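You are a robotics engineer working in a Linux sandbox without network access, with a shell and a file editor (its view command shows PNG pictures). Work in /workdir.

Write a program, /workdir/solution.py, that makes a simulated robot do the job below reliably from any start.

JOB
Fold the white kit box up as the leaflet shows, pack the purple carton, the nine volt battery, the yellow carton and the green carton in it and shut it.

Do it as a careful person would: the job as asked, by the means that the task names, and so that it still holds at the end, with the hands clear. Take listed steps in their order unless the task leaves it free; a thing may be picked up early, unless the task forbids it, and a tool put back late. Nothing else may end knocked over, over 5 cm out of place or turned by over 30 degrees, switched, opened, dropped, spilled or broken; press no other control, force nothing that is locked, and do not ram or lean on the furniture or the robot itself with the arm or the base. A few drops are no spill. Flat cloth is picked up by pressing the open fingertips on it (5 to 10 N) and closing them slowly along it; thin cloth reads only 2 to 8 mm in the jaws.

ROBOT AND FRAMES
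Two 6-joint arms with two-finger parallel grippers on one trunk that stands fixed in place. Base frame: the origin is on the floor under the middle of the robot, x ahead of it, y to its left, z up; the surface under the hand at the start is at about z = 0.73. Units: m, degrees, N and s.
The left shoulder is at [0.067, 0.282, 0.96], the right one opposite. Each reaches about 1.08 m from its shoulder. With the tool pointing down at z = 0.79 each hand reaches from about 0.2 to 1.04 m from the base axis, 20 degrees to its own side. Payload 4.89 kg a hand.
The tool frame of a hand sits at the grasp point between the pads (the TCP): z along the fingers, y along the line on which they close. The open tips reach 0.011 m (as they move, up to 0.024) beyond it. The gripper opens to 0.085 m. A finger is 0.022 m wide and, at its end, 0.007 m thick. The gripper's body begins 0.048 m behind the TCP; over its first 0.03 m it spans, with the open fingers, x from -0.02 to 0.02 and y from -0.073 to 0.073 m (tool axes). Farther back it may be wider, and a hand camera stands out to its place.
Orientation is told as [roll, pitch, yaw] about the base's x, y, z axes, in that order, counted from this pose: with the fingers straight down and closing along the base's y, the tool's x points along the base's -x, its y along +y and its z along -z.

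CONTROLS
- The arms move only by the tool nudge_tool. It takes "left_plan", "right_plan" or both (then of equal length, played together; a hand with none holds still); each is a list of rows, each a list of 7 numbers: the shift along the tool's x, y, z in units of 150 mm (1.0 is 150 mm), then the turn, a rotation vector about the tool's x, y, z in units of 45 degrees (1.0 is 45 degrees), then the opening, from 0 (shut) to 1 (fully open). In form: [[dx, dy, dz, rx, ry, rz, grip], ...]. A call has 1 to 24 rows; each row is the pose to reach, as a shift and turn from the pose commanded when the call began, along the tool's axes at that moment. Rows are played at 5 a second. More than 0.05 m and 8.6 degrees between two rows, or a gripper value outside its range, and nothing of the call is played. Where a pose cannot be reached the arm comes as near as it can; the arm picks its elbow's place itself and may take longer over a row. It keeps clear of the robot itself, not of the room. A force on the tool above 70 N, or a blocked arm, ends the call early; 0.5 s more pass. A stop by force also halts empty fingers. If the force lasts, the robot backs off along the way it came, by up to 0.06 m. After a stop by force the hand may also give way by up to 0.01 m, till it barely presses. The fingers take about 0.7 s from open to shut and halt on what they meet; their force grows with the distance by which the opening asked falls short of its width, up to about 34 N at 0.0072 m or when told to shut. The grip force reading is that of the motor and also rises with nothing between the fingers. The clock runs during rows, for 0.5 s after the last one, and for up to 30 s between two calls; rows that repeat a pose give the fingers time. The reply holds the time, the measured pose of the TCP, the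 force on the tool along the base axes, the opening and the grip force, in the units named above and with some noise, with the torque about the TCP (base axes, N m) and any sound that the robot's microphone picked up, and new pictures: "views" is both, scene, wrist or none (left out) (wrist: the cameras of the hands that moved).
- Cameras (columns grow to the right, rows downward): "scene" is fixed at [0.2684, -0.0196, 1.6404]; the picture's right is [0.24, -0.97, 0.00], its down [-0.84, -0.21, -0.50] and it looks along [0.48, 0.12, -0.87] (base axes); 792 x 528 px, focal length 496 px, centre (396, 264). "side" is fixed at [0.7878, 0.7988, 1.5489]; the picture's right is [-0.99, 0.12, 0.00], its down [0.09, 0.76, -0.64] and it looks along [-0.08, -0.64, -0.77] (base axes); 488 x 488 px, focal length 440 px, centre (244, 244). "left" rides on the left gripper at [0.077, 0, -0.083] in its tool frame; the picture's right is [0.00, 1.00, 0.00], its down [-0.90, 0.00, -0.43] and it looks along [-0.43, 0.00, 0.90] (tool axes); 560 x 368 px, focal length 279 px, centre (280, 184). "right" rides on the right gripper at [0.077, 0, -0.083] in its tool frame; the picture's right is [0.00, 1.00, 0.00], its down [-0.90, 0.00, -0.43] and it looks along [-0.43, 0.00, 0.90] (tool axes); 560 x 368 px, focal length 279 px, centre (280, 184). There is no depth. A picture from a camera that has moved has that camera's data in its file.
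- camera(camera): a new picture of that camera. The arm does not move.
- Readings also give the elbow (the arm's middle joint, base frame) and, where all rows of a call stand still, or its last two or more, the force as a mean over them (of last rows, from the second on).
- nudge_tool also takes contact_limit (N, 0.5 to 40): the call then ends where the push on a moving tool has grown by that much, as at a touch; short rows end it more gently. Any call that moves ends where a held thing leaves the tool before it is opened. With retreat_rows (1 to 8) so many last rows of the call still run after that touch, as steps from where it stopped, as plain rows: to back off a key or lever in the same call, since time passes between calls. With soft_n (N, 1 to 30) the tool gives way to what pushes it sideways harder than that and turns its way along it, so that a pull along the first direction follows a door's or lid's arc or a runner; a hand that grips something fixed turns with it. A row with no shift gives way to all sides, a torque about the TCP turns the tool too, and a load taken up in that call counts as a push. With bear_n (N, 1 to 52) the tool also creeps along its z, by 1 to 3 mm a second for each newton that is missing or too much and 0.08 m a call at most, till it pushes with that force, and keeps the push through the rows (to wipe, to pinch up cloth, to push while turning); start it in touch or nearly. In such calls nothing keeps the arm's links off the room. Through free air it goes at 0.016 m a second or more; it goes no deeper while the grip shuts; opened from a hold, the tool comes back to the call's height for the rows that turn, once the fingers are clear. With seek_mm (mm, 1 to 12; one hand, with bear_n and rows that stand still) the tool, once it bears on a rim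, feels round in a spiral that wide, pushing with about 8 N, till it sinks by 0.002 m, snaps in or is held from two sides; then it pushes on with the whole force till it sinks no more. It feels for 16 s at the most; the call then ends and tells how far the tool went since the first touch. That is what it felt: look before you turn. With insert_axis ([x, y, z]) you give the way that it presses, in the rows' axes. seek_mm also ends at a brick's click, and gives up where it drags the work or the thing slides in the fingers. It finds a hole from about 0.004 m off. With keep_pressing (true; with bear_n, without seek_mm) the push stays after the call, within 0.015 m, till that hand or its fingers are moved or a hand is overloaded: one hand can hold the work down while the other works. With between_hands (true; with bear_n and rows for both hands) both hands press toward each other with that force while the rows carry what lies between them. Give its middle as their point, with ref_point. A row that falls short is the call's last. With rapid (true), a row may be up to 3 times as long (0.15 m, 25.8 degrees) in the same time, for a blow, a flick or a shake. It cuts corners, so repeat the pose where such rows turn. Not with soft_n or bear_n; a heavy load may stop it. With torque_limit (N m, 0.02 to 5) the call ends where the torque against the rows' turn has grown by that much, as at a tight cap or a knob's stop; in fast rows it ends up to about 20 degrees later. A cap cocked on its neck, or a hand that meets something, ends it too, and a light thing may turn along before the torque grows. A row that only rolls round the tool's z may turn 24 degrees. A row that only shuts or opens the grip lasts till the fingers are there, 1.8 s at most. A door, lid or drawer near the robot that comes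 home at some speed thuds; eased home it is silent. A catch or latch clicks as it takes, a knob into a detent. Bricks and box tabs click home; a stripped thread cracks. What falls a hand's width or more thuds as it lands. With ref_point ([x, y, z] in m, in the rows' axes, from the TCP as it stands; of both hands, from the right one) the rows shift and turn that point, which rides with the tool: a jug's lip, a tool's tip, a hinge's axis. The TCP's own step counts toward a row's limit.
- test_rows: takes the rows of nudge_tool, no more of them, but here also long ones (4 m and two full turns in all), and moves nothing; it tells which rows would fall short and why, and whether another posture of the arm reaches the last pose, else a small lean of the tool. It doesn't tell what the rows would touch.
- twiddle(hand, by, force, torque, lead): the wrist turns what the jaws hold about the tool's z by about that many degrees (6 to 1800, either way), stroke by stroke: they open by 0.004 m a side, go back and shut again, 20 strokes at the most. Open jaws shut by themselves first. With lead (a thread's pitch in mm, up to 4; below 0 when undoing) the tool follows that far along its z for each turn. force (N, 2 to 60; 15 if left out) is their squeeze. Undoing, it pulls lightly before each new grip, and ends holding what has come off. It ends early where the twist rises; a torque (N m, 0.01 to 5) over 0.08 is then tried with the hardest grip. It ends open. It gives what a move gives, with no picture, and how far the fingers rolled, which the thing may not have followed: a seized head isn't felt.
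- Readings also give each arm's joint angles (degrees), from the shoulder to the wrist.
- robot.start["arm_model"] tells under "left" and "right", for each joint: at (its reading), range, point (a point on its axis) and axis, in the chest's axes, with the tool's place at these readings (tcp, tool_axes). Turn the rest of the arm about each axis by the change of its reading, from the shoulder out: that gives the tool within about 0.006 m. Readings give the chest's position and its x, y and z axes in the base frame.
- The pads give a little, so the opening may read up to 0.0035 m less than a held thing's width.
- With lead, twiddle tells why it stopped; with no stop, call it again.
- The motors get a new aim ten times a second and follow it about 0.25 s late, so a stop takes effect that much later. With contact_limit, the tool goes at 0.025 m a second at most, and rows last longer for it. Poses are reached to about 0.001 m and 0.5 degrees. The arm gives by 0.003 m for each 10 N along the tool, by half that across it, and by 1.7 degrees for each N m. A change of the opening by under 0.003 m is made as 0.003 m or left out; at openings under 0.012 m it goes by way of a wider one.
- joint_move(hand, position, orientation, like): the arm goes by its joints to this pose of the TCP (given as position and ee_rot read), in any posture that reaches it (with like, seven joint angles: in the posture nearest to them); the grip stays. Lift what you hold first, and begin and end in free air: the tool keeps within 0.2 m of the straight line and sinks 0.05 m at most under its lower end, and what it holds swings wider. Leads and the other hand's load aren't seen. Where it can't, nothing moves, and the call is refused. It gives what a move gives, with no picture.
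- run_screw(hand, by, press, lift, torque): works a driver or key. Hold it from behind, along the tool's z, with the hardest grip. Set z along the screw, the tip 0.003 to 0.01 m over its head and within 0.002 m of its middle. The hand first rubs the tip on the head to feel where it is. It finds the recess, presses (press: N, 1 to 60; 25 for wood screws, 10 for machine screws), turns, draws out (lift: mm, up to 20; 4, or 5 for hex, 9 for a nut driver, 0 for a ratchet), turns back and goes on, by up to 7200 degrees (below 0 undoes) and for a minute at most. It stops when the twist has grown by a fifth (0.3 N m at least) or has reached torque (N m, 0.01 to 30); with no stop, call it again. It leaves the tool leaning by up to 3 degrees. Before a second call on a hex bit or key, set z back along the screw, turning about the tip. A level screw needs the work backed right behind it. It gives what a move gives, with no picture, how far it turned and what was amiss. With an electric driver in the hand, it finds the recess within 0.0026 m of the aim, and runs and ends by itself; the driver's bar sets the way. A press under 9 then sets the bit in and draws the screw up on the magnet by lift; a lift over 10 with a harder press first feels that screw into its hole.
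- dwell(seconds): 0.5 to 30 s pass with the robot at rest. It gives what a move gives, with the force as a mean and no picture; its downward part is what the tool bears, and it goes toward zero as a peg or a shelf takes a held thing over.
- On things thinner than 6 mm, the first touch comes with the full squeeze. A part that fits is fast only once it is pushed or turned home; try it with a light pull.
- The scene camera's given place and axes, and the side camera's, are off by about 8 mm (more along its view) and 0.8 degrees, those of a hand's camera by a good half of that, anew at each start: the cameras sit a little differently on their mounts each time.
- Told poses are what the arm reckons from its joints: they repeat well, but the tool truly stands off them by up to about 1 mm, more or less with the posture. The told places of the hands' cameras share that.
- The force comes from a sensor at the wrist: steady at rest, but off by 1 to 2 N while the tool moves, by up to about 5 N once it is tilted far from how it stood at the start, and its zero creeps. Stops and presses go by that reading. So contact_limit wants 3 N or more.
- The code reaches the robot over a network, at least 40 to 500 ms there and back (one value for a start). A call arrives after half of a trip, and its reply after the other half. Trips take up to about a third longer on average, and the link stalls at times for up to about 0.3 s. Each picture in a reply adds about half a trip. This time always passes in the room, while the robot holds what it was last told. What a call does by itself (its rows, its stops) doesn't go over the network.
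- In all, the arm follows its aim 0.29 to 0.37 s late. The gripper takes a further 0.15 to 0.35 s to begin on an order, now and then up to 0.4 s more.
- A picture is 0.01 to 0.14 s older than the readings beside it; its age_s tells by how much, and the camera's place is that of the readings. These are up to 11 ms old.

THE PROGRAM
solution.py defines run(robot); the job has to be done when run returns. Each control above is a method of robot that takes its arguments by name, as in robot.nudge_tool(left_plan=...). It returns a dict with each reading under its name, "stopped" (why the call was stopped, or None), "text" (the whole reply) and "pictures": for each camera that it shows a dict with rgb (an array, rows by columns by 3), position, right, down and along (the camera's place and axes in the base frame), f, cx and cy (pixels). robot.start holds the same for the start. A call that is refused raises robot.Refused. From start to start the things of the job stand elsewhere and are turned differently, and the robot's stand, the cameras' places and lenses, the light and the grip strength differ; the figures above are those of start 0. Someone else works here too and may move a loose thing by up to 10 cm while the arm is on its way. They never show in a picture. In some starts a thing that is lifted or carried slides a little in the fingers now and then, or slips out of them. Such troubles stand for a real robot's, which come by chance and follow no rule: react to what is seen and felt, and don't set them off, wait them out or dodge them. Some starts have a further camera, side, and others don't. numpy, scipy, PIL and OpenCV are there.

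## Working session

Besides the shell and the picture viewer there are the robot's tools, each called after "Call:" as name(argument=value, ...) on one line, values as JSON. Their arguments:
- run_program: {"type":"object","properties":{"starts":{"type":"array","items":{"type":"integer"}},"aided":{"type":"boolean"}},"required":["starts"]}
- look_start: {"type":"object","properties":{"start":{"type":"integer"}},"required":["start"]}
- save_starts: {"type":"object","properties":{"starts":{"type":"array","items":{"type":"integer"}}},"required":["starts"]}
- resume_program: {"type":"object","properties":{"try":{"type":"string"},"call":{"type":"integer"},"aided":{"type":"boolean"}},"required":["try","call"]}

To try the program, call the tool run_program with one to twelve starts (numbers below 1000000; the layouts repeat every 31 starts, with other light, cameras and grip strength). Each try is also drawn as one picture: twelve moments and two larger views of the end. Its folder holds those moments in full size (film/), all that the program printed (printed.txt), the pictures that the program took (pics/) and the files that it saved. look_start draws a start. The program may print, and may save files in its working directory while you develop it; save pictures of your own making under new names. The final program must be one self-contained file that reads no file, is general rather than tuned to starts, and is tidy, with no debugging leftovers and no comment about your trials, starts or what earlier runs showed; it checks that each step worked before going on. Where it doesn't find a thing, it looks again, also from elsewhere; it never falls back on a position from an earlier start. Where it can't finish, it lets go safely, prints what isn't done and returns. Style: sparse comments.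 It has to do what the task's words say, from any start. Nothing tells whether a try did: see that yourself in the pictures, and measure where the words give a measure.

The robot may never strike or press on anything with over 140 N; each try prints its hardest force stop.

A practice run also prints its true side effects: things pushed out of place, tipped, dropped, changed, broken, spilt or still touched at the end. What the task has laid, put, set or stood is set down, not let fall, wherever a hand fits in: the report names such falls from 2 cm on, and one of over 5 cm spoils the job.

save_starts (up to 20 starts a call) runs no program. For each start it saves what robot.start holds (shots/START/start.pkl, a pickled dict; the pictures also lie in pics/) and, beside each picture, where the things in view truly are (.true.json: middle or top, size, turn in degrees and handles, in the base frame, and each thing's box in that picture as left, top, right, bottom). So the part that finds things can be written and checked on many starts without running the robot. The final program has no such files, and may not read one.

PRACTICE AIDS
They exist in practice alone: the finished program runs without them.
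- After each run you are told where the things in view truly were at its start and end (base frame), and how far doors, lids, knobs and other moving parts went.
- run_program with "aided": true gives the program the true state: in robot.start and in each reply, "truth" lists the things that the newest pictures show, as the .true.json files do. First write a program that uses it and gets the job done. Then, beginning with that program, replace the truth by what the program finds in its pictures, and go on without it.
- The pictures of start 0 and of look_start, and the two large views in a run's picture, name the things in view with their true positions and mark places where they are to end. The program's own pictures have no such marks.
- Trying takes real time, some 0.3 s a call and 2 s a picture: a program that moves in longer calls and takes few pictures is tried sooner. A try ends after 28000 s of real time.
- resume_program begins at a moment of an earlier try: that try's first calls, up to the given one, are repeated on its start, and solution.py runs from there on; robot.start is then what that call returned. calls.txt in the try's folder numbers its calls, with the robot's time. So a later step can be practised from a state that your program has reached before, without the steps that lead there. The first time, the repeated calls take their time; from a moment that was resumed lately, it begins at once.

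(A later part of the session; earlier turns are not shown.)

Call:
run_program(starts=[0,20,21,26,11,38,43,50], aided=true)

```text
start 0: the program ran to its end; ended at 113 s after 275 calls; force stops 0; side effects: none; picture: runs/054_start0/film.png
truly, at the start (base frame, m): white kit box middle [0.7, 0.089, 0.731], turned -20.0 degrees; purple carton middle [1.065, 0.3, 0.738], turned -26.0 degrees; white kit box inside top [0.7, 0.09, 0.733], turned -20.0 degrees; nine volt battery middle [0.978, 0.432, 0.739], turned 94.0 degrees; yellow carton middle [0.737, -0.233, 0.74], turned -55.0 degrees; green carton middle [0.497, -0.038, 0.739], turned 97.0 degrees; white kit box inner wall middle [0.645, -0.062, 0.731], turned to -0.0 degrees (shut 90.0, open 0.0); white kit box wall top middle [0.654, -0.036, 0.731], turned to -0.0 degrees (shut 90.0, open 0.0); white kit box front wall middle [0.664, -0.011, 0.731], turned to -0.0 degrees (shut 90.0, open 0.0); white kit box right front ear middle [0.767, -0.05, 0.731], turned to -0.0 degrees (shut 90.0, open 0.0); white kit box left back ear middle [0.632, 0.225, 0.731], turned to 0.0 degrees (shut 90.0, open 0.0); white kit box left lid wing middle [0.677, 0.32, 0.731], turned to 0.0 degrees (shut 90.0, open 0.0); white kit box left front ear middle [0.559, 0.025, 0.731], turned to -0.0 degrees (shut 90.0, open 0.0); white kit box left side middle [0.596, 0.127, 0.731], turned to 0.0 degrees (shut 90.0, open 0.0); white kit box back wall middle [0.736, 0.188, 0.731], turned to -0.0 degrees (shut 90.0, open 0.0); white kit box lid middle [0.77, 0.283, 0.731], turned to -0.0 degrees (shut 90.0, open 0.0)
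truly, at the end (base frame, m): white kit box middle [0.7, 0.089, 0.731], turned -20.0 degrees; purple carton middle [1.065, 0.3, 0.738], turned -26.0 degrees; white kit box inside top [0.7, 0.09, 0.733], turned -20.0 degrees; nine volt battery middle [0.978, 0.432, 0.739], turned 94.0 degrees; yellow carton middle [0.737, -0.233, 0.74], turned -55.0 degrees; green carton middle [0.497, -0.038, 0.739], turned 97.0 degrees; white kit box left lid wing middle [0.677, 0.32, 0.731], turned to 0.0 degrees (shut 90.0, open 0.0); white kit box lid flap middle [0.803, 0.373, 0.731], turned to 0.0 degrees (shut 90.0, open 0.0); white kit box lid middle [0.77, 0.283, 0.731], turned to -0.0 degrees (shut 90.0, open 0.0); white kit box left back ear middle [0.632, 0.225, 0.731], turned to 0.0 degrees (shut 90.0, open 0.0); white kit box back wall middle [0.736, 0.188, 0.731], turned to -0.0 degrees (shut 90.0, open 0.0); white kit box right lid wing middle [0.866, 0.251, 0.731], turned to 0.0 degrees (shut 90.0, open 0.0); white kit box left side middle [0.596, 0.127, 0.731], turned to 0.0 degrees (shut 90.0, open 0.0); white kit box right back ear middle [0.839, 0.15, 0.731], turned to 0.0 degrees (shut 90.0, open 0.0)
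truly, parts that move: white kit box inner wall turns from 90 (shut) to 0 (open) degrees: -0 at the start, -0 to -0 on the way, -0 at the end; white kit box wall top turns from 90 (shut) to 0 (open) degrees: -0 at the start, -0 to -0 on the way, -0 at the end; white kit box front wall turns from 90 (shut) to 0 (open) degrees: -0 at the start, -0 to -0 on the way, -0 at the end; white kit box right front ear turns from 90 (shut) to 0 (open) degrees: -0 at the start, -0 to -0 on the way, -0 at the end; white kit box left back ear turns from 90 (shut) to 0 (open) degrees: 0 at the start, 0 to 0 on the way, 0 at the end; white kit box left lid wing turns from 90 (shut) to 0 (open) degrees: 0 at the start, 0 to 0 on the way, 0 at the end; white kit box left front ear turns from 90 (shut) to 0 (open) degrees: -0 at the start, -0 to -0 on the way, -0 at the end; white kit box left side turns from 90 (shut) to 0 (open) degrees: 0 at the start, 0 to 0 on the way, 0 at the end
ended at step 1 False

start 20: the program ran to its end; ended at 1339 s after 510 calls; force stops 0; side effects: none; picture: runs/054_start20/film.png
truly, at the start (base frame, m): white kit box middle [0.858, 0.061, 0.731], turned 142.0 degrees; purple carton middle [0.775, 0.343, 0.738], turned -167.0 degrees; white kit box inside top [0.857, 0.06, 0.733], turned 142.0 degrees; nine volt battery middle [0.889, 0.403, 0.739], turned -66.0 degrees; yellow carton middle [0.794, -0.268, 0.74], turned 132.0 degrees; green carton middle [0.905, -0.279, 0.739], turned 68.0 degrees; white kit box lid flap middle [0.672, -0.177, 0.731], turned to 0.0 degrees (shut 90.0, open 0.0); white kit box left lid wing middle [0.809, -0.165, 0.731], turned to 0.0 degrees (shut 90.0, open 0.0); white kit box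 lid middle [0.731, -0.101, 0.731], turned to -0.0 degrees (shut 90.0, open 0.0); white kit box right lid wing middle [0.65, -0.042, 0.731], turned to 0.0 degrees (shut 90.0, open 0.0); white kit box left back ear middle [0.881, -0.089, 0.731], turned to 0.0 degrees (shut 90.0, open 0.0); white kit box back wall middle [0.793, -0.022, 0.731], turned to -0.0 degrees (shut 90.0, open 0.0); white kit box right back ear middle [0.706, 0.047, 0.731], turned to 0.0 degrees (shut 90.0, open 0.0)
truly, at the end (base frame, m): white kit box middle [0.78, 0.141, 0.731], turned 180.0 degrees; purple carton middle [0.816, 0.116, 0.741], turned -180.0 degrees; white kit box inside top [0.78, 0.139, 0.733], turned 180.0 degrees; nine volt battery middle [0.818, 0.176, 0.742], turned 0.0 degrees; yellow carton middle [0.742, 0.172, 0.743], turned -180.0 degrees; green carton middle [0.741, 0.114, 0.742], turned 1.0 degrees; white kit box wall top middle [0.78, 0.219, 0.779], turned to 92.9 degrees (shut 90.0, open 0.0); white kit box right front ear middle [0.723, 0.219, 0.756], turned to 89.6 degrees (shut 90.0, open 0.0); white kit box front wall middle [0.78, 0.223, 0.756], turned to 89.4 degrees (shut 90.0, open 0.0); white kit box inner wall middle [0.78, 0.216, 0.756], turned to 86.2 degrees (shut 90.0, open 0.0); white kit box lid flap middle [0.78, 0.211, 0.753], turned to 85.3 degrees (shut 90.0, open 0.0); white kit box left front ear middle [0.837, 0.219, 0.756], turned to 89.6 degrees (shut 90.0, open 0.0); white kit box right side middle [0.693, 0.141, 0.756], turned to 89.8 degrees (shut 90.0, open 0.0); white kit box lid middle [0.78, 0.134, 0.776], turned to 94.5 degrees (shut 90.0, open 0.0); white kit box right lid wing middle [0.7, 0.137, 0.758], turned to 95.7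 degrees (shut 90.0, open 0.0); white kit box left lid wing middle [0.859, 0.136, 0.758], turned to 98.4 degrees (shut 90.0, open 0.0)
truly, parts that move: white kit box lid flap turns from 90 (shut) to 0 (open) degrees: 0 at the start, 0 to 103.8 on the way, 85.3 at the end; white kit box left lid wing turns from 90 (shut) to 0 (open) degrees: 0 at the start, 0 to 165.2 on the way, 98.4 at the end; white kit box lid turns from 90 (shut) to 0 (open) degrees: -0 at the start, -0.3 to 94.5 on the way, 94.5 at the end; white kit box right lid wing turns from 90 (shut) to 0 (open) degrees: 0 at the start, -0.6 to 160.6 on the way, 95.7 at the end; white kit box left back ear turns from 90 (shut) to 0 (open) degrees: 0 at the start, -69.4 to 163.2 on the way, 93.3 at the end; white kit box back wall turns from 90 (shut) to 0 (open) degrees: -0 at the start, -1.8 to 91.3 on the way, 88 at the end; white kit box right back ear turns from 90 (shut) to 0 (open) degrees: 0 at the start, -69.6 to 163.1 on the way, 93.3 at the end; white kit box right side turns from 90 (shut) to 0 (open) degrees: 0 at the start, -0.1 to 158 on the way, 89.8 at the end
ended at step 20 True

start 21: the program ran to its end; ended at 1286 s after 516 calls; force stops 0; side effects: none; picture: runs/054_start21/film.png
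truly, at the start (base frame, m): white kit box middle [0.788, -0.074, 0.731], turned -28.0 degrees; purple carton middle [0.677, 0.273, 0.738], turned 147.0 degrees; white kit box inside top [0.789, -0.073, 0.733], turned -28.0 degrees; nine volt battery middle [0.974, 0.29, 0.739], turned 41.0 degrees; yellow carton middle [0.62, -0.043, 0.74], turned -93.0 degrees; green carton middle [0.903, -0.363, 0.739], turned 118.0 degrees; white kit box inner wall middle [0.714, -0.216, 0.731], turned to 0.0 degrees (shut 90.0, open 0.0); white kit box left lid wing middle [0.797, 0.158, 0.731], turned to 0.0 degrees (shut 90.0, open 0.0); white kit box wall top middle [0.726, -0.192, 0.731], turned to -0.0 degrees (shut 90.0, open 0.0); white kit box left front ear middle [0.641, -0.118, 0.731], turned to -0.0 degrees (shut 90.0, open 0.0); white kit box front wall middle [0.739, -0.168, 0.731], turned to -0.0 degrees (shut 90.0, open 0.0); white kit box left back ear middle [0.74, 0.07, 0.731], turned to 0.0 degrees (shut 90.0, open 0.0); white kit box right front ear middle [0.836, -0.221, 0.731], turned to -0.0 degrees (shut 90.0, open 0.0); white kit box lid flap middle [0.929, 0.193, 0.731], turned to 0.0 degrees (shut 90.0, open 0.0); white kit box lid middle [0.884, 0.108, 0.731], turned to 0.0 degrees (shut 90.0, open 0.0); white kit box left side middle [0.69, -0.023, 0.731], turned to -0.0 degrees (shut 90.0, open 0.0)
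truly, at the end (base frame, m): white kit box middle [0.68, -0.061, 0.731], turned 0.0 degrees; purple carton middle [0.643, -0.036, 0.741], turned 180.0 degrees; white kit box inside top [0.68, -0.059, 0.733], turned 0.0 degrees; nine volt battery middle [0.642, -0.095, 0.742], turned 0.0 degrees; yellow carton middle [0.716, -0.091, 0.743], turned 180.0 degrees; green carton middle [0.717, -0.033, 0.742], turned -1.0 degrees; white kit box wall top middle [0.68, -0.139, 0.779], turned to 93.0 degrees (shut 90.0, open 0.0); white kit box left front ear middle [0.623, -0.139, 0.756], turned to 89.6 degrees (shut 90.0, open 0.0); white kit box front wall middle [0.68, -0.143, 0.756], turned to 89.4 degrees (shut 90.0, open 0.0); white kit box inner wall middle [0.68, -0.135, 0.756], turned to 86.2 degrees (shut 90.0, open 0.0); white kit box lid flap middle [0.68, -0.131, 0.753], turned to 84.8 degrees (shut 90.0, open 0.0); white kit box right front ear middle [0.738, -0.139, 0.756], turned to 89.6 degrees (shut 90.0, open 0.0); white kit box left side middle [0.594, -0.061, 0.756], turned to 89.8 degrees (shut 90.0, open 0.0); white kit box lid middle [0.68, -0.054, 0.776], turned to 94.9 degrees (shut 90.0, open 0.0); white kit box left lid wing middle [0.6, -0.056, 0.758], turned to 95.6 degrees (shut 90.0, open 0.0); white kit box right lid wing middle [0.76, -0.056, 0.758], turned to 97.8 degrees (shut 90.0, open 0.0)
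truly, parts that move: white kit box inner wall turns from 90 (shut) to 0 (open) degrees: 0 at the start, 0 to 125.9 on the way, 86.2 at the end; white kit box left lid wing turns from 90 (shut) to 0 (open) degrees: 0 at the start, 0 to 160.6 on the way, 95.6 at the end; white kit box wall top turns from 90 (shut) to 0 (open) degrees: -0 at the start, -0 to 95.2 on the way, 93 at the end; white kit box left front ear turns from 90 (shut) to 0 (open) degrees: -0 at the start, -69.4 to 151.5 on the way, 89.6 at the end; white kit box front wall turns from 90 (shut) to 0 (open) degrees: -0 at the start, -1.3 to 90.6 on the way, 89.4 at the end; white kit box left back ear turns from 90 (shut) to 0 (open) degrees: 0 at the start, -69.3 to 164.1 on the way, 89.4 at the end; white kit box right front ear turns from 90 (shut) to 0 (open) degrees: -0 at the start, -70.2 to 150 on the way, 89.6 at the end; white kit box lid flap turns from 90 (shut) to 0 (open) degrees: 0 at the start, 0 to 102.9 on the way, 84.8 at the end
ended at step 20 False

start 26: the program ran to its end; ended at 1237 s after 498 calls; force stops 0; side effects: none; picture: runs/054_start26/film.png
truly, at the start (base frame, m): white kit box middle [0.759, -0.169, 0.731], turned -42.0 degrees; purple carton middle [0.706, 0.333, 0.738], turned -49.0 degrees; white kit box inside top [0.761, -0.168, 0.733], turned -42.0 degrees; nine volt battery middle [0.71, 0.107, 0.739], turned -88.0 degrees; yellow carton middle [0.711, -0.421, 0.74], turned 60.0 degrees; green carton middle [0.903, -0.381, 0.739], turned -70.0 degrees; white kit box inner wall middle [0.652, -0.288, 0.731], turned to 0.0 degrees (shut 90.0, open 0.0); white kit box wall top middle [0.67, -0.268, 0.731], turned to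 -0.0 degrees (shut 90.0, open 0.0); white kit box left front ear middle [0.605, -0.175, 0.731], turned to -0.0 degrees (shut 90.0, open 0.0); white kit box front wall middle [0.688, -0.248, 0.731], turned to -0.0 degrees (shut 90.0, open 0.0); white kit box left back ear middle [0.748, -0.017, 0.731], turned to 0.0 degrees (shut 90.0, open 0.0); white kit box left side middle [0.677, -0.095, 0.731], turned to 0.0 degrees (shut 90.0, open 0.0); white kit box right front ear middle [0.769, -0.323, 0.731], turned to -0.0 degrees (shut 90.0, open 0.0); white kit box left lid wing middle [0.826, 0.053, 0.731], turned to 0.0 degrees (shut 90.0, open 0.0)
truly, at the end (base frame, m): white kit box middle [0.679, -0.063, 0.731], turned 0.0 degrees; purple carton middle [0.641, -0.037, 0.741], turned 0.0 degrees; white kit box inside top [0.679, -0.061, 0.733], turned 0.0 degrees; nine volt battery middle [0.642, -0.097, 0.742], turned 0.0 degrees; yellow carton middle [0.713, -0.093, 0.743], turned 0.0 degrees; green carton middle [0.714, -0.035, 0.742], turned 179.0 degrees; white kit box wall top middle [0.678, -0.141, 0.779], turned to 93.0 degrees (shut 90.0, open 0.0); white kit box left front ear middle [0.621, -0.141, 0.756], turned to 89.6 degrees (shut 90.0, open 0.0); white kit box front wall middle [0.678, -0.145, 0.756], turned to 89.4 degrees (shut 90.0, open 0.0); white kit box inner wall middle [0.678, -0.138, 0.756], turned to 86.2 degrees (shut 90.0, open 0.0); white kit box lid flap middle [0.678, -0.133, 0.753], turned to 85.1 degrees (shut 90.0, open 0.0); white kit box right front ear middle [0.736, -0.141, 0.756], turned to 89.6 degrees (shut 90.0, open 0.0); white kit box left side middle [0.592, -0.063, 0.756], turned to 89.7 degrees (shut 90.0, open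 0.0); white kit box lid middle [0.679, -0.056, 0.776], turned to 94.5 degrees (shut 90.0, open 0.0); white kit box left lid wing middle [0.598, -0.058, 0.758], turned to 95.6 degrees (shut 90.0, open 0.0); white kit box right lid wing middle [0.757, -0.058, 0.758], turned to 99.7 degrees (shut 90.0, open 0.0)
truly, parts that move: white kit box inner wall turns from 90 (shut) to 0 (open) degrees: 0 at the start, 0 to 127.8 on the way, 86.2 at the end; white kit box wall top turns from 90 (shut) to 0 (open) degrees: -0 at the start, -0.1 to 95.2 on the way, 93 at the end; white kit box left front ear turns from 90 (shut) to 0 (open) degrees: -0 at the start, -68.9 to 153.9 on the way, 89.6 at the end; white kit box front wall turns from 90 (shut) to 0 (open) degrees: -0 at the start, -1.3 to 90.7 on the way, 89.4 at the end; white kit box left back ear turns from 90 (shut) to 0 (open) degrees: 0 at the start, -68.9 to 162.9 on the way, 93.2 at the end; white kit box left side turns from 90 (shut) to 0 (open) degrees: 0 at the start, 0 to 157.8 on the way, 89.7 at the end; white kit box right front ear turns from 90 (shut) to 0 (open) degrees: -0 at the start, -72.2 to 150.4 on the way, 89.6 at the end; white kit box left lid wing turns from 90 (shut) to 0 (open) degrees: 0 at the start, 0 to 160.7 on the way, 95.6 at the end
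ended at step 20 True

start 11: the program ran to its end; ended at 1399 s after 521 calls; force stops 0; side effects: none; picture: runs/054_start11/film.png
truly, at the start (base frame, m): white kit box middle [0.819, -0.097, 0.731], turned 21.0 degrees; purple carton middle [0.844, 0.336, 0.738], turned -102.0 degrees; white kit box inside top [0.819, -0.096, 0.733], turned 21.0 degrees; nine volt battery middle [0.898, 0.196, 0.739], turned -154.0 degrees; yellow carton middle [0.657, -0.139, 0.74], turned 111.0 degrees; green carton middle [0.979, -0.339, 0.739], turned -20.0 degrees; white kit box left front ear middle [0.754, -0.237, 0.731], turned to -0.0 degrees (shut 90.0, open 0.0); white kit box lid flap middle [0.713, 0.185, 0.731], turned to 0.0 degrees (shut 90.0, open 0.0); white kit box inner wall middle [0.876, -0.247, 0.731], turned to 0.0 degrees (shut 90.0, open 0.0); white kit box wall top middle [0.867, -0.222, 0.731], turned to -0.0 degrees (shut 90.0, open 0.0); white kit box front wall middle [0.857, -0.196, 0.731], turned to -0.0 degrees (shut 90.0, open 0.0); white kit box left side middle [0.716, -0.136, 0.731], turned to 0.0 degrees (shut 90.0, open 0.0); white kit box lid middle [0.747, 0.096, 0.731], turned to 0.0 degrees (shut 90.0, open 0.0); white kit box left lid wing middle [0.652, 0.063, 0.731], turned to 0.0 degrees (shut 90.0, open 0.0); white kit box right lid wing middle [0.84, 0.134, 0.731], turned to 0.0 degrees (shut 90.0, open 0.0); white kit box right front ear middle [0.961, -0.159, 0.731], turned to -0.0 degrees (shut 90.0, open 0.0)
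truly, at the end (base frame, m): white kit box middle [0.681, -0.061, 0.731], turned 0.0 degrees; purple carton middle [0.642, -0.036, 0.741], turned 0.0 degrees; white kit box inside top [0.681, -0.06, 0.733], turned 0.0 degrees; nine volt battery middle [0.639, -0.096, 0.742], turned 180.0 degrees; yellow carton middle [0.716, -0.092, 0.743], turned 0.0 degrees; green carton middle [0.716, -0.034, 0.742], turned 0.0 degrees; white kit box wall top middle [0.681, -0.14, 0.779], turned to 93.0 degrees (shut 90.0, open 0.0); white kit box left front ear middle [0.623, -0.14, 0.756], turned to 89.6 degrees (shut 90.0, open 0.0); white kit box front wall middle [0.681, -0.143, 0.756], turned to 89.4 degrees (shut 90.0, open 0.0); white kit box inner wall middle [0.681, -0.136, 0.756], turned to 86.1 degrees (shut 90.0, open 0.0); white kit box lid flap middle [0.681, -0.132, 0.753], turned to 84.9 degrees (shut 90.0, open 0.0); white kit box right front ear middle [0.738, -0.14, 0.756], turned to 89.6 degrees (shut 90.0, open 0.0); white kit box left side middle [0.594, -0.061, 0.756], turned to 89.8 degrees (shut 90.0, open 0.0); white kit box lid middle [0.681, -0.054, 0.776], turned to 94.8 degrees (shut 90.0, open 0.0); white kit box left lid wing middle [0.601, -0.057, 0.758], turned to 95.7 degrees (shut 90.0, open 0.0); white kit box right lid wing middle [0.76, -0.057, 0.758], turned to 99.5 degrees (shut 90.0, open 0.0)
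truly, parts that move: white kit box left front ear turns from 90 (shut) to 0 (open) degrees: -0 at the start, -71.8 to 151.4 on the way, 89.6 at the end; white kit box lid flap turns from 90 (shut) to 0 (open) degrees: 0 at the start, 0 to 103.1 on the way, 84.9 at the end; white kit box inner wall turns from 90 (shut) to 0 (open) degrees: 0 at the start, 0 to 125.7 on the way, 86.1 at the end; white kit box wall top turns from 90 (shut) to 0 (open) degrees: -0 at the start, -0 to 95.2 on the way, 93 at the end; white kit box front wall turns from 90 (shut) to 0 (open) degrees: -0 at the start, -1.3 to 90.6 on the way, 89.4 at the end; white kit box left side turns from 90 (shut) to 0 (open) degrees: 0 at the start, 0 to 158.7 on the way, 89.8 at the end; white kit box lid turns from 90 (shut) to 0 (open) degrees: 0 at the start, -0.6 to 94.8 on the way, 94.8 at the end; white kit box left lid wing turns from 90 (shut) to 0 (open) degrees: 0 at the start, 0 to 160.7 on the way, 95.7 at the end
ended at step 20 False

start 38: the program ran to its end; ended at 1115 s after 468 calls; force stops 0; side effects: none; picture: runs/054_start38/film.png
truly, at the start (base frame, m): white kit box middle [0.802, -0.063, 0.731], turned 8.0 degrees; purple carton middle [0.93, 0.307, 0.738], turned 40.0 degrees; white kit box inside top [0.802, -0.061, 0.733], turned 8.0 degrees; nine volt battery middle [0.668, 0.257, 0.739], turned 115.0 degrees; yellow carton middle [0.671, -0.292, 0.74], turned 119.0 degrees; green carton middle [0.87, -0.329, 0.739], turned 150.0 degrees; white kit box left lid wing middle [0.673, 0.13, 0.731], turned to 0.0 degrees (shut 90.0, open 0.0); white kit box lid flap middle [0.76, 0.236, 0.731], turned to 0.0 degrees (shut 90.0, open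 0.0); white kit box left front ear middle [0.708, -0.185, 0.731], turned to -0.0 degrees (shut 90.0, open 0.0); white kit box lid middle [0.773, 0.141, 0.731], turned to 0.0 degrees (shut 90.0, open 0.0); white kit box left side middle [0.693, -0.078, 0.731], turned to 0.0 degrees (shut 90.0, open 0.0); white kit box inner wall middle [0.825, -0.221, 0.731], turned to 0.0 degrees (shut 90.0, open 0.0); white kit box wall top middle [0.821, -0.195, 0.731], turned to -0.0 degrees (shut 90.0, open 0.0); white kit box front wall middle [0.817, -0.168, 0.731], turned to -0.0 degrees (shut 90.0, open 0.0); white kit box left back ear middle [0.678, 0.026, 0.731], turned to 0.0 degrees (shut 90.0, open 0.0); white kit box back wall middle [0.788, 0.042, 0.731], turned to -0.0 degrees (shut 90.0, open 0.0)
truly, at the end (base frame, m): white kit box middle [0.679, -0.064, 0.731], turned 0.0 degrees; purple carton middle [0.645, -0.039, 0.741], turned 0.0 degrees; white kit box inside top [0.679, -0.062, 0.733], turned 0.0 degrees; nine volt battery middle [0.641, -0.098, 0.742], turned -180.0 degrees; yellow carton middle [0.714, -0.094, 0.743], turned -180.0 degrees; green carton middle [0.715, -0.036, 0.742], turned -180.0 degrees; white kit box wall top middle [0.68, -0.142, 0.779], turned to 92.6 degrees (shut 90.0, open 0.0); white kit box left front ear middle [0.622, -0.142, 0.756], turned to 89.6 degrees (shut 90.0, open 0.0); white kit box front wall middle [0.68, -0.146, 0.756], turned to 89.4 degrees (shut 90.0, open 0.0); white kit box inner wall middle [0.68, -0.138, 0.756], turned to 86.6 degrees (shut 90.0, open 0.0); white kit box lid flap middle [0.679, -0.134, 0.753], turned to 85.2 degrees (shut 90.0, open 0.0); white kit box right front ear middle [0.737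, -0.142, 0.756], turned to 89.6 degrees (shut 90.0, open 0.0); white kit box left side middle [0.593, -0.064, 0.756], turned to 89.7 degrees (shut 90.0, open 0.0); white kit box lid middle [0.679, -0.057, 0.776], turned to 94.5 degrees (shut 90.0, open 0.0); white kit box left lid wing middle [0.599, -0.06, 0.758], turned to 95.6 degrees (shut 90.0, open 0.0); white kit box right lid wing middle [0.758, -0.059, 0.758], turned to 99.5 degrees (shut 90.0, open 0.0)
truly, parts that move: white kit box left lid wing turns from 90 (shut) to 0 (open) degrees: 0 at the start, 0 to 160.7 on the way, 95.6 at the end; white kit box lid flap turns from 90 (shut) to 0 (open) degrees: 0 at the start, 0 to 104.3 on the way, 85.2 at the end; white kit box left front ear turns from 90 (shut) to 0 (open) degrees: -0 at the start, -72.3 to 152 on the way, 89.6 at the end; white kit box lid turns from 90 (shut) to 0 (open) degrees: 0 at the start, -0.5 to 94.5 on the way, 94.5 at the end; white kit box left side turns from 90 (shut) to 0 (open) degrees: 0 at the start, 0 to 158.8 on the way, 89.7 at the end; white kit box inner wall turns from 90 (shut) to 0 (open) degrees: 0 at the start, 0 to 125.1 on the way, 86.6 at the end; white kit box wall top turns from 90 (shut) to 0 (open) degrees: -0 at the start, -0.1 to 94.4 on the way, 92.6 at the end; white kit box front wall turns from 90 (shut) to 0 (open) degrees: -0 at the start, -1 to 90.6 on the way, 89.4 at the end
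ended at step 20 True

start 43: the program ran to its end; ended at 1161 s after 484 calls; force stops 0; side effects: none; picture: runs/054_start43/film.png
truly, at the start (base frame, m): white kit box middle [0.707, -0.146, 0.731], turned -1.0 degrees; purple carton middle [0.747, 0.307, 0.738], turned 92.0 degrees; white kit box inside top [0.707, -0.144, 0.733], turned -1.0 degrees; nine volt battery middle [0.856, 0.183, 0.739], turned 153.0 degrees; yellow carton middle [0.865, -0.356, 0.74], turned -74.0 degrees; green carton middle [0.696, -0.397, 0.739], turned -124.0 degrees; white kit box lid flap middle [0.714, 0.156, 0.731], turned to 0.0 degrees (shut 90.0, open 0.0); white kit box inner wall middle [0.703, -0.306, 0.731], turned to 0.0 degrees (shut 90.0, open 0.0); white kit box wall top middle [0.704, -0.279, 0.731], turned to -0.0 degrees (shut 90.0, open 0.0); white kit box front wall middle [0.704, -0.252, 0.731], turned to -0.0 degrees (shut 90.0, open 0.0); white kit box left front ear middle [0.594, -0.251, 0.731], turned to -0.0 degrees (shut 90.0, open 0.0); white kit box left lid wing middle [0.612, 0.066, 0.731], turned to 0.0 degrees (shut 90.0, open 0.0); white kit box lid middle [0.712, 0.06, 0.731], turned to 0.0 degrees (shut 90.0, open 0.0); white kit box right front ear middle [0.815, -0.256, 0.731], turned to -0.0 degrees (shut 90.0, open 0.0); white kit box right lid wing middle [0.813, 0.061, 0.731], turned to 0.0 degrees (shut 90.0, open 0.0); white kit box left side middle [0.596, -0.143, 0.731], turned to -0.0 degrees (shut 90.0, open 0.0)
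truly, at the end (base frame, m): white kit box middle [0.681, -0.072, 0.731], turned 0.0 degrees; purple carton middle [0.643, -0.048, 0.741], turned -179.0 degrees; white kit box inside top [0.681, -0.071, 0.733], turned 0.0 degrees; nine volt battery middle [0.641, -0.107, 0.742], turned -180.0 degrees; yellow carton middle [0.716, -0.102, 0.743], turned -179.0 degrees; green carton middle [0.716, -0.044, 0.742], turned -179.0 degrees; white kit box wall top middle [0.682, -0.151, 0.779], turned to 92.9 degrees (shut 90.0, open 0.0); white kit box left front ear middle [0.624, -0.151, 0.756], turned to 89.6 degrees (shut 90.0, open 0.0); white kit box front wall middle [0.682, -0.154, 0.756], turned to 89.4 degrees (shut 90.0, open 0.0); white kit box inner wall middle [0.682, -0.147, 0.756], turned to 86.3 degrees (shut 90.0, open 0.0); white kit box lid flap middle [0.682, -0.143, 0.753], turned to 84.8 degrees (shut 90.0, open 0.0); white kit box right front ear middle [0.739, -0.15, 0.756], turned to 89.6 degrees (shut 90.0, open 0.0); white kit box left side middle [0.594, -0.073, 0.756], turned to 89.8 degrees (shut 90.0, open 0.0); white kit box left lid wing middle [0.601, -0.068, 0.758], turned to 95.3 degrees (shut 90.0, open 0.0); white kit box lid middle [0.681, -0.065, 0.776], turned to 94.9 degrees (shut 90.0, open 0.0); white kit box right lid wing middle [0.76, -0.067, 0.758], turned to 99.9 degrees (shut 90.0, open 0.0)
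truly, parts that move: white kit box lid flap turns from 90 (shut) to 0 (open) degrees: 0 at the start, 0 to 104.6 on the way, 84.8 at the end; white kit box inner wall turns from 90 (shut) to 0 (open) degrees: 0 at the start, 0 to 124.9 on the way, 86.3 at the end; white kit box wall top turns from 90 (shut) to 0 (open) degrees: -0 at the start, -0 to 94.9 on the way, 92.9 at the end; white kit box front wall turns from 90 (shut) to 0 (open) degrees: -0 at the start, -1.2 to 90.6 on the way, 89.4 at the end; white kit box left front ear turns from 90 (shut) to 0 (open) degrees: -0 at the start, -69.8 to 146.6 on the way, 89.6 at the end; white kit box left lid wing turns from 90 (shut) to 0 (open) degrees: 0 at the start, 0 to 160.2 on the way, 95.3 at the end; white kit box lid turns from 90 (shut) to 0 (open) degrees: 0 at the start, -0.3 to 94.9 on the way, 94.9 at the end; white kit box right front ear turns from 90 (shut) to 0 (open) degrees: -0 at the start, -69.8 to 159.3 on the way, 89.6 at the end
ended at step 20 False

start 50: the program ran to its end; ended at 1035 s after 458 calls; force stops 0; side effects: none; picture: runs/054_start50/film.png
truly, at the start (base frame, m): white kit box middle [0.842, -0.226, 0.731], turned 27.0 degrees; purple carton middle [0.728, 0.306, 0.738], turned -20.0 degrees; white kit box inside top [0.842, -0.225, 0.733], turned 27.0 degrees; nine volt battery middle [0.878, 0.166, 0.739], turned 177.0 degrees; yellow carton middle [0.691, -0.401, 0.74], turned 59.0 degrees; green carton middle [0.87, -0.467, 0.739], turned 15.0 degrees; white kit box left side middle [0.744, -0.277, 0.731], turned to 0.0 degrees (shut 90.0, open 0.0); white kit box lid flap middle [0.703, 0.042, 0.731], turned to 0.0 degrees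 (shut 90.0, open 0.0); white kit box left front ear middle [0.794, -0.372, 0.731], turned to -0.0 degrees (shut 90.0, open 0.0); white kit box left back ear middle [0.696, -0.184, 0.731], turned to 0.0 degrees (shut 90.0, open 0.0); white kit box lid middle [0.748, -0.043, 0.731], turned to 0.0 degrees (shut 90.0, open 0.0); white kit box right lid wing middle [0.835, 0.006, 0.731], turned to 0.0 degrees (shut 90.0, open 0.0); white kit box left lid wing middle [0.657, -0.086, 0.731], turned to 0.0 degrees (shut 90.0, open 0.0); white kit box front wall middle [0.891, -0.32, 0.731], turned to -0.0 degrees (shut 90.0, open 0.0); white kit box back wall middle [0.794, -0.132, 0.731], turned to -0.0 degrees (shut 90.0, open 0.0); white kit box wall top middle [0.904, -0.344, 0.731], turned to -0.0 degrees (shut 90.0, open 0.0)
truly, at the end (base frame, m): white kit box middle [0.728, -0.095, 0.731], turned 0.0 degrees; purple carton middle [0.688, -0.069, 0.741], turned 0.0 degrees; white kit box inside top [0.728, -0.093, 0.733], turned 0.0 degrees; nine volt battery middle [0.685, -0.128, 0.742], turned 180.0 degrees; yellow carton middle [0.763, -0.126, 0.743], turned 0.0 degrees; green carton middle [0.762, -0.068, 0.742], turned -1.0 degrees; white kit box wall top middle [0.728, -0.174, 0.779], turned to 92.4 degrees (shut 90.0, open 0.0); white kit box left front ear middle [0.67, -0.173, 0.756], turned to 89.6 degrees (shut 90.0, open 0.0); white kit box front wall middle [0.728, -0.177, 0.756], turned to 89.4 degrees (shut 90.0, open 0.0); white kit box inner wall middle [0.728, -0.17, 0.756], turned to 86.8 degrees (shut 90.0, open 0.0); white kit box lid flap middle [0.728, -0.165, 0.753], turned to 85.3 degrees (shut 90.0, open 0.0); white kit box right front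 ear middle [0.785, -0.174, 0.756], turned to 89.6 degrees (shut 90.0, open 0.0); white kit box left side middle [0.642, -0.095, 0.756], turned to 89.7 degrees (shut 90.0, open 0.0); white kit box lid middle [0.728, -0.088, 0.776], turned to 94.5 degrees (shut 90.0, open 0.0); white kit box left lid wing middle [0.648, -0.09, 0.758], turned to 95.7 degrees (shut 90.0, open 0.0); white kit box right side middle [0.815, -0.096, 0.756], turned to 89.8 degrees (shut 90.0, open 0.0)
truly, parts that move: white kit box left side turns from 90 (shut) to 0 (open) degrees: 0 at the start, -0.1 to 158.8 on the way, 89.7 at the end; white kit box lid flap turns from 90 (shut) to 0 (open) degrees: 0 at the start, 0 to 103 on the way, 85.3 at the end; white kit box left front ear turns from 90 (shut) to 0 (open) degrees: -0 at the start, -72 to 151.1 on the way, 89.6 at the end; white kit box left back ear turns from 90 (shut) to 0 (open) degrees: 0 at the start, -72 to 162.6 on the way, 92.9 at the end; white kit box lid turns from 90 (shut) to 0 (open) degrees: 0 at the start, -0.3 to 94.5 on the way, 94.5 at the end; white kit box right lid wing turns from 90 (shut) to 0 (open) degrees: 0 at the start, 0 to 167.9 on the way, 99.8 at the end; white kit box left lid wing turns from 90 (shut) to 0 (open) degrees: 0 at the start, -1.1 to 161 on the way, 95.7 at the end; white kit box front wall turns from 90 (shut) to 0 (open) degrees: -0 at the start, -1.4 to 90.6 on the way, 89.4 at the end
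ended at step 20 True
```

```bash
cd /workdir; cut -c1-200 runs/054_start0/log.txt | head -60; for s in 21 11 43; do echo == $s; sed -n '/^\[19\]/,$p' runs/054_start$s/log.txt | grep -v '^    ' | cut -c1-200; done
```

```text
  #23 spot purp [1.067, 0.3] err[1.5 0.5 0.5] 5 tilt0/0
  #23 spot nine [0.979, 0.429] err[ 1.3 -3.1  0. ] -4 tilt0/0
  #23 spot yell [0.737, -0.231] err[-0.2  1.7  0. ] -1 tilt0/0
  #23 spot gree [0.496, -0.038] err[-0.5  0.3  0. ] -0 tilt0/0
[0] find the box and the things to pack ok call 23 t42 F2 
  no [0.56, 0.06] near side left row 5 (row 5: the arm would meet the robot's body; short by 0.
  no [0.57, 0.07] near side left row 5 (row 5: the arm would meet the robot's body; short by 0.
  no [0.57, 0.08] near side left row 5 (row 5: the arm would meet the robot's body; short by 0.
  no [0.58, 0.09] inner crease left row 4, 5, 6 (row 4: the arm would meet the robot's body; short
  no [0.59, 0.09] inner crease left row 4, 5, 6 (row 4: the arm would meet the robot's body; short
  no [0.6, 0.1] inner crease left row 4, 5, 6 (row 4: the arm would meet the robot's body; short
  no [0.6, 0.11] inner crease left row 4, 5, 6 (row 4: the arm would meet the robot's body; short
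  no [0.61, 0.11] inner crease left row 4, 5, 6 (row 4: the arm would meet the robot's body; short
  no [0.62, 0.12] inner crease left row 4, 5, 6 (row 4: the arm would meet the robot's body; short
  no [0.62, 0.13] inner crease left row 4, 5, 6 (row 4: the arm would meet the robot's body; short
  no [0.63, 0.13] inner crease left row 4, 5 (row 4: the arm would meet the robot's body; short by
  no [0.64, 0.14] inner crease left row 5 (row 5: the arm would meet the robot's body; short by 0.
  no [0.64, 0.15] inner crease left row 5 (row 5: the arm would meet the robot's body; short by 0.
  no [0.65, 0.16] inner crease left row 5 (row 5: the arm would meet the robot's body; short by 0.
  no [0.66, 0.16] inner crease left row 5 (row 5: the arm would meet the robot's body; short by 0.
  no [0.67, 0.17] inner crease left row 5 (row 5: the arm would meet the robot's body; short by 0.
  no [0.67, 0.18] far side right row 1 (row 1: joint 3 at its end (1 is at the shoulder); short
  no [0.68, 0.18] far side right row 1 (row 1: joint 3 at its end (1 is at the shoulder); short
  no [0.69, 0.19] far side right row 1 (row 1: joint 3 at its end (1 is at the shoulder); short
  no [0.69, 0.2] far side right row 1 (row 1: joint 3 at its end (1 is at the shoulder); short
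  no [0.7, 0.21] far side right row 1 (row 1: joint 3 at its end (1 is at the shoulder); short
  no [0.71, 0.21] far side right row 1 (row 1: joint 3 at its end (1 is at the shoulder); short
  no [0.72, 0.22] far side right row 1, 2 (row 1: joint 3 at its end (1 is at the shoulder); sh
  no [0.72, 0.23] far side right row 1, 2 (row 1: joint 3 at its end (1 is at the shoulder); sh
  no [0.73, 0.23] far side right row 1, 2 (row 1: joint 3 at its end (1 is at the shoulder); sh
Trying to choose where to fold: no place at the table's edge is within reach of both arms.
    14 nudge t22.6 l F[ 0.3 -0.1 -0.8] w85 r F[ 0.3 -0.5 -0.6] w85
    16 nudge t25.9 l F[ 0.5 -0.6 -1.1] w85 r F[ 0.3  0.1 -0.2] w85
    17 nudge t30.1 l F[ 0.8 -1.3 -0.8] w85 r F[ 0.8 -0.5 -0.6] w85
    19 nudge t33.9 l F[ 0.5 -0.9 -0.7] w85 r F[ 0.1 -0.4 -0.2] w85
    21 nudge t37.8 l F[ 0.7 -1.  -0.6] w85 r F[ 0.3  0.5 -1.4] w85
    23 nudge t41.9 l F[ 0.9 -0.6 -0.4] w85 r F[ 0.9 -0.3 -0.4] w85
    
  no [0.56, 0.06] near side left row 5 (row 5: the arm would meet the robot's body; short by 0.
  no [0.57, 0.07] near side left row 5 (row 5: the arm would meet the robot's body; short by 0.
  no [0.57, 0.08] near side left row 5 (row 5: the arm would meet the robot's body; short by 0.
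  no [0.58, 0.09] inner crease left row 4, 5, 6 (row 4: the arm would meet the robot's body; short
  no [0.59, 0.09] inner crease left row 4, 5, 6 (row 4: the arm would meet the robot's body; short
  no [0.6, 0.1] inner crease left row 4, 5, 6 (row 4: the arm would meet the robot's body; short
  no [0.6, 0.11] inner crease left row 4, 5, 6 (row 4: the arm would meet the robot's body; short
  no [0.61, 0.11] inner crease left row 4, 5, 6 (row 4: the arm would meet the robot's body; short
  no [0.62, 0.12] inner crease left row 4, 5, 6 (row 4: the arm would meet the robot's body; short
  no [0.62, 0.13] inner crease left row 4, 5, 6 (row 4: the arm would meet the robot's body; short
  no [0.63, 0.13] inner crease left row 4, 5 (row 4: the arm would meet the robot's body; short by
  no [0.64, 0.14] inner crease left row 5 (row 5: the arm would meet the robot's body; short by 0.
  no [0.64, 0.15] inner crease left row 5 (row 5: the arm would meet the robot's body; short by 0.
  no [0.65, 0.16] inner crease left row 5 (row 5: the arm would meet the robot's body; short by 0.
  no [0.66, 0.16] inner crease left row 5 (row 5: the arm would meet the robot's body; short by 0.
  no [0.67, 0.17] inner crease left row 5 (row 5: the arm would meet the robot's body; short by 0.
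  no [0.68, 0.18] far side right row 1 (row 1: joint 3 at its end (1 is at the shoulder); short
  no [0.69, 0.19] far side right row 1 (row 1: joint 3 at its end (1 is at the shoulder); short
  no [0.69, 0.2] far side right row 1 (row 1: joint 3 at its end (1 is at the shoulder); short
  no [0.7, 0.21] far side right row 1 (row 1: joint 3 at its end (1 is at the shoulder); short
  no [0.71, 0.21] far side right row 1 (row 1: joint 3 at its end (1 is at the shoulder); short
  no [0.72, 0.22] far side right row 1 (row 1: joint 3 at its end (1 is at the shoulder); short
== 21
[19] check that all is inside ok call 441 t1064 F2 
  #444 loc1 ag0.91 err[-0.2  1.1] -0.1 off[0.4 0.4] -0.1 
  #465 loc1 ag0.75 err[-4.   1.4] -0.1 off[ 3.2 -2.9] -0.1 bw=88 LB=94 lid=94 flap=85 RB=94
Trying to shut the box: the lid did not stay down.
  #469 loc1 ag0.75 err[-3.7  1.2] -0.1 off[ 2.9 -2.7] -0.1 
  #489 loc1 ag0.75 err[-3.8  0.6] 0.1 off[ 3. -3.] 0.1 LB=92 RB=92
Trying to shut the box: the lid did not stay down.
  #493 loc1 ag0.75 err[-3.9  0.8] 0.2 off[ 3.1 -3.3] 0.2 
  #514 loc1 ag0.75 err[-3.8  0.6] 0.1 off[ 3.  -3.1] 0.1 LB=89 RB=89
Trying to shut the box: the lid did not stay down.
[20] shut the box FAILED call 516 t1286 F19 
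== 11
[19] check that all is inside ok call 445 t1163 F3 
  #448 loc1 ag0.93 err[-0.2  0.3] 0.0 off[-0.   1.7] 0.0 
  #469 loc1 ag0.75 err[-2.5  1.1] 0.2 off[ 3.3 -2.1] 0.2 bw=88 LB=93 lid=94 flap=85 RB=93
Trying to shut the box: the lid did not stay down.
  #473 loc1 ag0.75 err[-2.2  0.9] 0.2 off[ 3.  -1.8] 0.2 
  #494 loc1 ag0.76 err[-2.5  1.2] 0.3 off[ 3.3 -2.2] 0.3 
Trying to shut the box: the lid did not stay down.
  #498 loc1 ag0.76 err[-2.4  0.9] 0.1 off[ 3.2 -1.9] 0.1 
  #519 loc1 ag0.75 err[-2.8  1.2] 0.2 off[ 3.6 -2.2] 0.2 LB=91 RB=91
Trying to shut the box: the lid did not stay down.
[20] shut the box FAILED call 521 t1398 F21 
== 43
[19] check that all is inside ok call 409 t950 F2 
  #412 loc1 ag0.86 err[-1.1 -0.1] 0.3 off[ 0.6 -0.6] 0.3 
  #433 loc1 ag0.75 err[-3.2  0.9] 0.4 off[ 3.7 -3.6] 0.4 bw=88 LB=93 lid=94 flap=85 RB=93
Trying to shut the box: the lid did not stay down.
  #437 loc1 ag0.75 err[-3.2  0.6] 0.4 off[ 3.7 -3.3] 0.4 
  #458 loc1 ag0.75 err[-3.4  0.1] -0.4 off[ 3.9 -2.7] 0.6 
Trying to shut the box: the lid did not stay down.
  #462 loc1 ag0.75 err[-3.5  0.5] -0.4 off[ 4.  -3.1] 0.6 
  #482 loc1 ag0.76 err[-3.6  0.7] 0.7 off[ 4.1 -2.3] 0.7 LB=89 RB=89
Trying to shut the box: the lid did not stay down.
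[20] shut the box FAILED call 484 t1161 F23 
```

```bash
cd /workdir; for s in 20 21 26 11 38 43 50; do echo == $s; grep -E 'Trying|INSPECT|inspected|MISS|home|tow|pull|Draw|  no ' runs/054_start$s/log.txt | cut -c1-170 | uniq -c | head -24; done
```

```text
== 20
      1   no [0.75, 0.06] near wing left row 3 (row 3: the arm would meet the other arm; short by 0.004
      1   no [0.75, 0.08] near wing left row 3 (row 3: the arm would meet the other arm; short by 0.007
      1   no [0.75, 0.1] near wing left row 3 (row 3: the arm would meet the other arm; short by 0.007
      1   no [0.75, 0.12] near wing left row 3 (row 3: the arm would meet the other arm; short by 0.004
      1   home [0.75, 0.058, -90.0] edge 0.689 end -0.342 lid [0.75, 0.138, -90.0] lrlrrllrlrr
      2   pull
      3   tow
== 21
      1   home [0.651, -0.059, 90.0] edge 0.59 end -0.439 lid [0.651, -0.059, 90.0] rlrlrrrlrll
      1   pull
      3   tow
      3 Trying to shut the box: the lid did not stay down.
== 26
      1   home [0.649, -0.061, 90.0] edge 0.588 end -0.491 lid [0.649, -0.061, 90.0] rlrlrrrlrll
      2   pull
      3   tow
== 11
      1   home [0.65, -0.06, 90.0] edge 0.589 end -0.49 lid [0.65, -0.06, 90.0] rlrlrrrlrll
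      1   pull
      3   tow
      3 Trying to shut the box: the lid did not stay down.
== 38
      1   home [0.65, -0.062, 90.0] edge 0.589 end -0.392 lid [0.65, -0.062, 90.0] rlrlrrrlrll
      2   pull
      2   tow
== 43
      1   home [0.651, -0.07, 90.0] edge 0.59 end -0.49 lid [0.651, -0.07, 90.0] rlrlrrrlrll
      1   pull
      2   tow
      1   INSPECT purple carton 298: thud 298:stopped in row 9 (left hand): the held thing left the tool; the comman
      1   inspected purp [0.75, 0.308] err[0.6 1.5 0.5] -0 tilt0/0
      3 Trying to shut the box: the lid did not stay down.
== 50
      1   home [0.698, -0.092, 90.0] edge 0.637 end -0.542 lid [0.698, -0.092, 90.0] rlrlrrrlrll
      2   pull
      3   tow
```

```bash
cd /workdir; cat vw.py; cat mont.py; cat dry.py; cat fake.py | head -60
```

```text
import pickle,sys
from job import *
np.set_printoptions(precision=2,suppress=True,linewidth=200)
def load(run):
    L,LOG=pickle.load(open(f'/workdir/runs/{run}/views.pkl','rb'))
    return {n:dict(n=n,hand=h,view=View(p,L[h],w),folded=f,T=T,pose=pose,items=it,pic=p) for n,h,w,f,p,T,pose,it in LOG}
def tbox(e):
    t=e['T']['white kit box']; return Frame((*t['centre'][:2],t['yaw']+90))
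def draw(e,box=None,edges=None,mask=False):
    v=e['view']; im=np.uint8(e['pic']['rgb']).copy()
    if mask: im[v.clear==0,0]=np.minimum(im[v.clear==0,0].astype(int)+50,255)
    if box is not None:
        P,O=edges or box_edges(e['folded']); px,n,found,ins=match_edges(v,box.place(P),O@box.axes,2)
        for p,f,i in zip(v.project(box.place(P)),found,ins):
            if i: cv2.circle(im,tuple(np.int32(p)),1,(0,255,0) if f else (255,0,0),-1)
    cv2.putText(im,str(e['n']),(4,16),0,0.5,(255,255,0),1); return im
def save(ims,cols=3,scale=1):
    ims=list(ims)+[ims[0]*0]*(-len(ims)%cols)
    M=np.vstack([np.hstack(ims[i:i+cols]) for i in range(0,len(ims),cols)])
    cv2.imwrite('/tmp/a.png',cv2.resize(M,None,fx=scale,fy=scale,interpolation=cv2.INTER_AREA)[:,:,::-1])
import sys,glob
from PIL import Image, ImageDraw
def mont(files,out='/tmp/a.png',cols=3,w=560):
    ims=[Image.open(f).convert('RGB') for f in files]
    h=max(int(i.height*w/i.width) for i in ims)
    M=Image.new('RGB',(w*min(cols,len(ims)),h*((len(ims)+cols-1)//cols)))
    for k,(i,f) in enumerate(zip(ims,files)):
        i=i.resize((w,int(i.height*w/i.width)),Image.LANCZOS); ImageDraw.Draw(i).text((3,3),f.split('/')[-1],fill=(255,255,0)); M.paste(i,((k%cols)*w,(k//cols)*h))
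    M.save(out)
if __name__=='__main__':
    mont(sys.argv[3:],cols=int(sys.argv[1]),w=int(sys.argv[2]))
import sys,io,contextlib,pickle
from fake import *
import job
from job import *
S=pickle.load(open('/tmp/surveys.pkl','rb'))
class Dry(Job):
    def view(s,h): return None
    def refit(s,views): return s.box,1
    def spot(s,item,views,close=False): return True
    def preload(s,hand,tip,out,*a): s.arms.go(hand,(tip(out-0.004),)); return out-0.004,out
    def hold(s,hand,stage):
        try: Job.hold(s,hand,stage)
        except Trouble: pass
    def overfold(s,*a):
        try: Job.overfold(s,*a)
        except Trouble: pass
    def carry(s,way,width,**o): s.arms.arrive(s.carrier,*way,**o); return True
def make(k):
    b,tb,T=S[k]; r=Fake(); j=Dry(r); r.job=j; j.box,j.table=b,tb
    for it in j.items: it.pose=np.array([*T[it.name]['centre'][:2],T[it.name]['yaw']])
    return r,j
if __name__=='__main__':
  job.is_shut=lambda *a:True; Item.slide=lambda *a:0.0
  for k in eval(sys.argv[1]):
    r,j=make(k); j.choose_home()
    print('--- start',k,'home',j.home.pose.round(3),'lid',best_shift(j.home)[1].pose.round(3),'in way',[i.name[0] for i in j.items if j.in_the_way(i,j.taken(j.home))],' '.join(f"{casting(j.home if n in TRAY_STAGES else best_shift(j.home)[1],n)[1][0]}{casting(j.home if n in TRAY_STAGES else best_shift(j.home)[1],n)[0]*1000:.0f}" for n in STAGES))
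    if len(sys.argv)>2:
        r.stage='first'; j.square()
        for name,step in list(j.steps())[2:]:
            r.stage=name[-14:]
            try: step()
            except Trouble as e: print(name,e)
        r.report(sys.argv[2]=='all')
"""Dry run: a robot that follows its rows exactly; logs clearances and reach margins per stage."""
import numpy as np, sys, collections
from scipy.spatial.transform import Rotation as Rot
from motion import *
import clear, kin
GRIP={'link','cam','blk','f1','f2'}
class Fake:
    class Refused(Exception): pass
    def __init__(s):
        s.p={'left':np.array([0.6,0.33,0.95]),'right':np.array([0.6,-0.33,0.95])}; s.R={h:DOWN.copy() for h in HANDS}; s.w={h:0.085 for h in HANDS}
        s.t=0; s.start=s.reply(); s.stage=''; s.log=collections.OrderedDict()
    def reply(s,stopped=None):
        d={'stopped':stopped,'text':'','time_s':s.t,'pictures':{}}
        for h in HANDS:
            d[h+'_position']=s.p[h].copy(); d[h+'_ee_rot']=Rot.from_matrix(s.R[h]@DOWN).as_euler('xyz',degrees=True); d[h+'_width']=s.w[h]+0.005; d[h+'_wrist_force']=np.zeros(3)
        return d
    def note(s):
        C={};L=s.log.setdefault(s.stage,dict(arm=(9,),grip=(9,),left=9,right=9,q6=0,q5=180,low=9))
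        for h in HANDS:
            C[h],q,m=clear.caps(h,s.p[h]+tip_reach(s.w[h])*s.R[h][:,2],s.R[h],s.w[h]); L[h]=min(L[h],m); L['low']=min(L['low'],9,*[min(c[0][2],c[1][2])-c[2]-0.73 for k,c in C[h].items() if k not in('f1','f2') and max(c[0][0],c[1][0])>0.6]); L['q6']=max(L['q6'],abs(q[5])); L['q5']=min(L['q5'],q[4],180-q[4])
        for h in HANDS: L['trunk']=min(L.get('trunk',9),*[clear.segd(*C[h][k][:2],np.zeros(3),Z*1.2)-C[h][k][2] for k in('fore','w1','w2','w3','cam')])
        for i,a in C['left'].items():
            for j,b in C['right'].items():
                if np.linalg.norm(a[0]+a[1]-b[0]-b[1])>1.0: continue
                d=clear.segd(*a[:2],*b[:2])-a[2]-b[2]; k='grip' if (i in GRIP or j in GRIP) and not {i,j}&{'upper','elbow','fore'} else 'arm'
                L[k]=min(L[k],(round(float(d),3),i,j,*([(s.job.box.local(s.p[h]+tip_reach(s.w[h])*s.R[h][:,2])*1000).round().astype(int).tolist() for h in HANDS] if k=='arm' else [])))
    def nudge_tool(s,left_plan=None,right_plan=None,**kw):
        P={h:p for h,p in (('left',left_plan),('right',right_plan)) if p}; n=len(next(iter(P.values()))); o={h:(s.p[h].copy(),s.R[h].copy()) for h in P}
        stop=False
        for h in P:
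            r=np.vstack([np.zeros(7),P[h]])
            assert np.linalg.norm(np.diff(r[:,:3],axis=0),axis=1).max()*0.15<=0.05,(s.stage,'step')
            rr=Rot.from_rotvec(r[:,3:6]*45,degrees=True); assert np.degrees((rr[:-1].inv()*rr[1:]).magnitude()).max()<=8.6,(s.stage,'turn')
        for i in range(n//2+1 if stop else n):
            for h in P:
                r=np.array(P[h][i]); s.p[h]=o[h][0]+o[h][1]@r[:3]*0.15; s.R[h]=o[h][1]@Rot.from_rotvec(r[3:6]*45,degrees=True).as_matrix(); s.w[h]=r[6]*0.085
            s.t+=0.2
            if i%2==0 or i==n-1: s.note()
            if 'contact_limit' in kw and s.w[h]!=-1 and (s.p[h]+tip_reach(s.w[h])*s.R[h][:,2])[2]<0.7305 : stop=True; break
        s.t+=0.8
        return s.reply('touch' if stop else None)
    def dwell(s,seconds): s.t+=seconds; return s.reply()
    def camera(s,camera): return s.reply()
    def report(s,every=True):
        for k,L in s.log.items():
          if every or L['arm'][0]<0.03 or L['grip'][0]<0.012 or min(L['left'],L['right'])<0.005 or L['q5']<25 or L['q6']>175 or L['trunk']<0.2: print(f"{k:10s} arm{L['arm']} grip{L['grip']} reach L{L['left']:.3f} R{L['right']:.3f} q6 {L['q6']:.0f} q5 {L['q5']:.0f} low {L['low']:.3f} trunk {L['trunk']:.3f}")
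        print('time',round(s.t))
```

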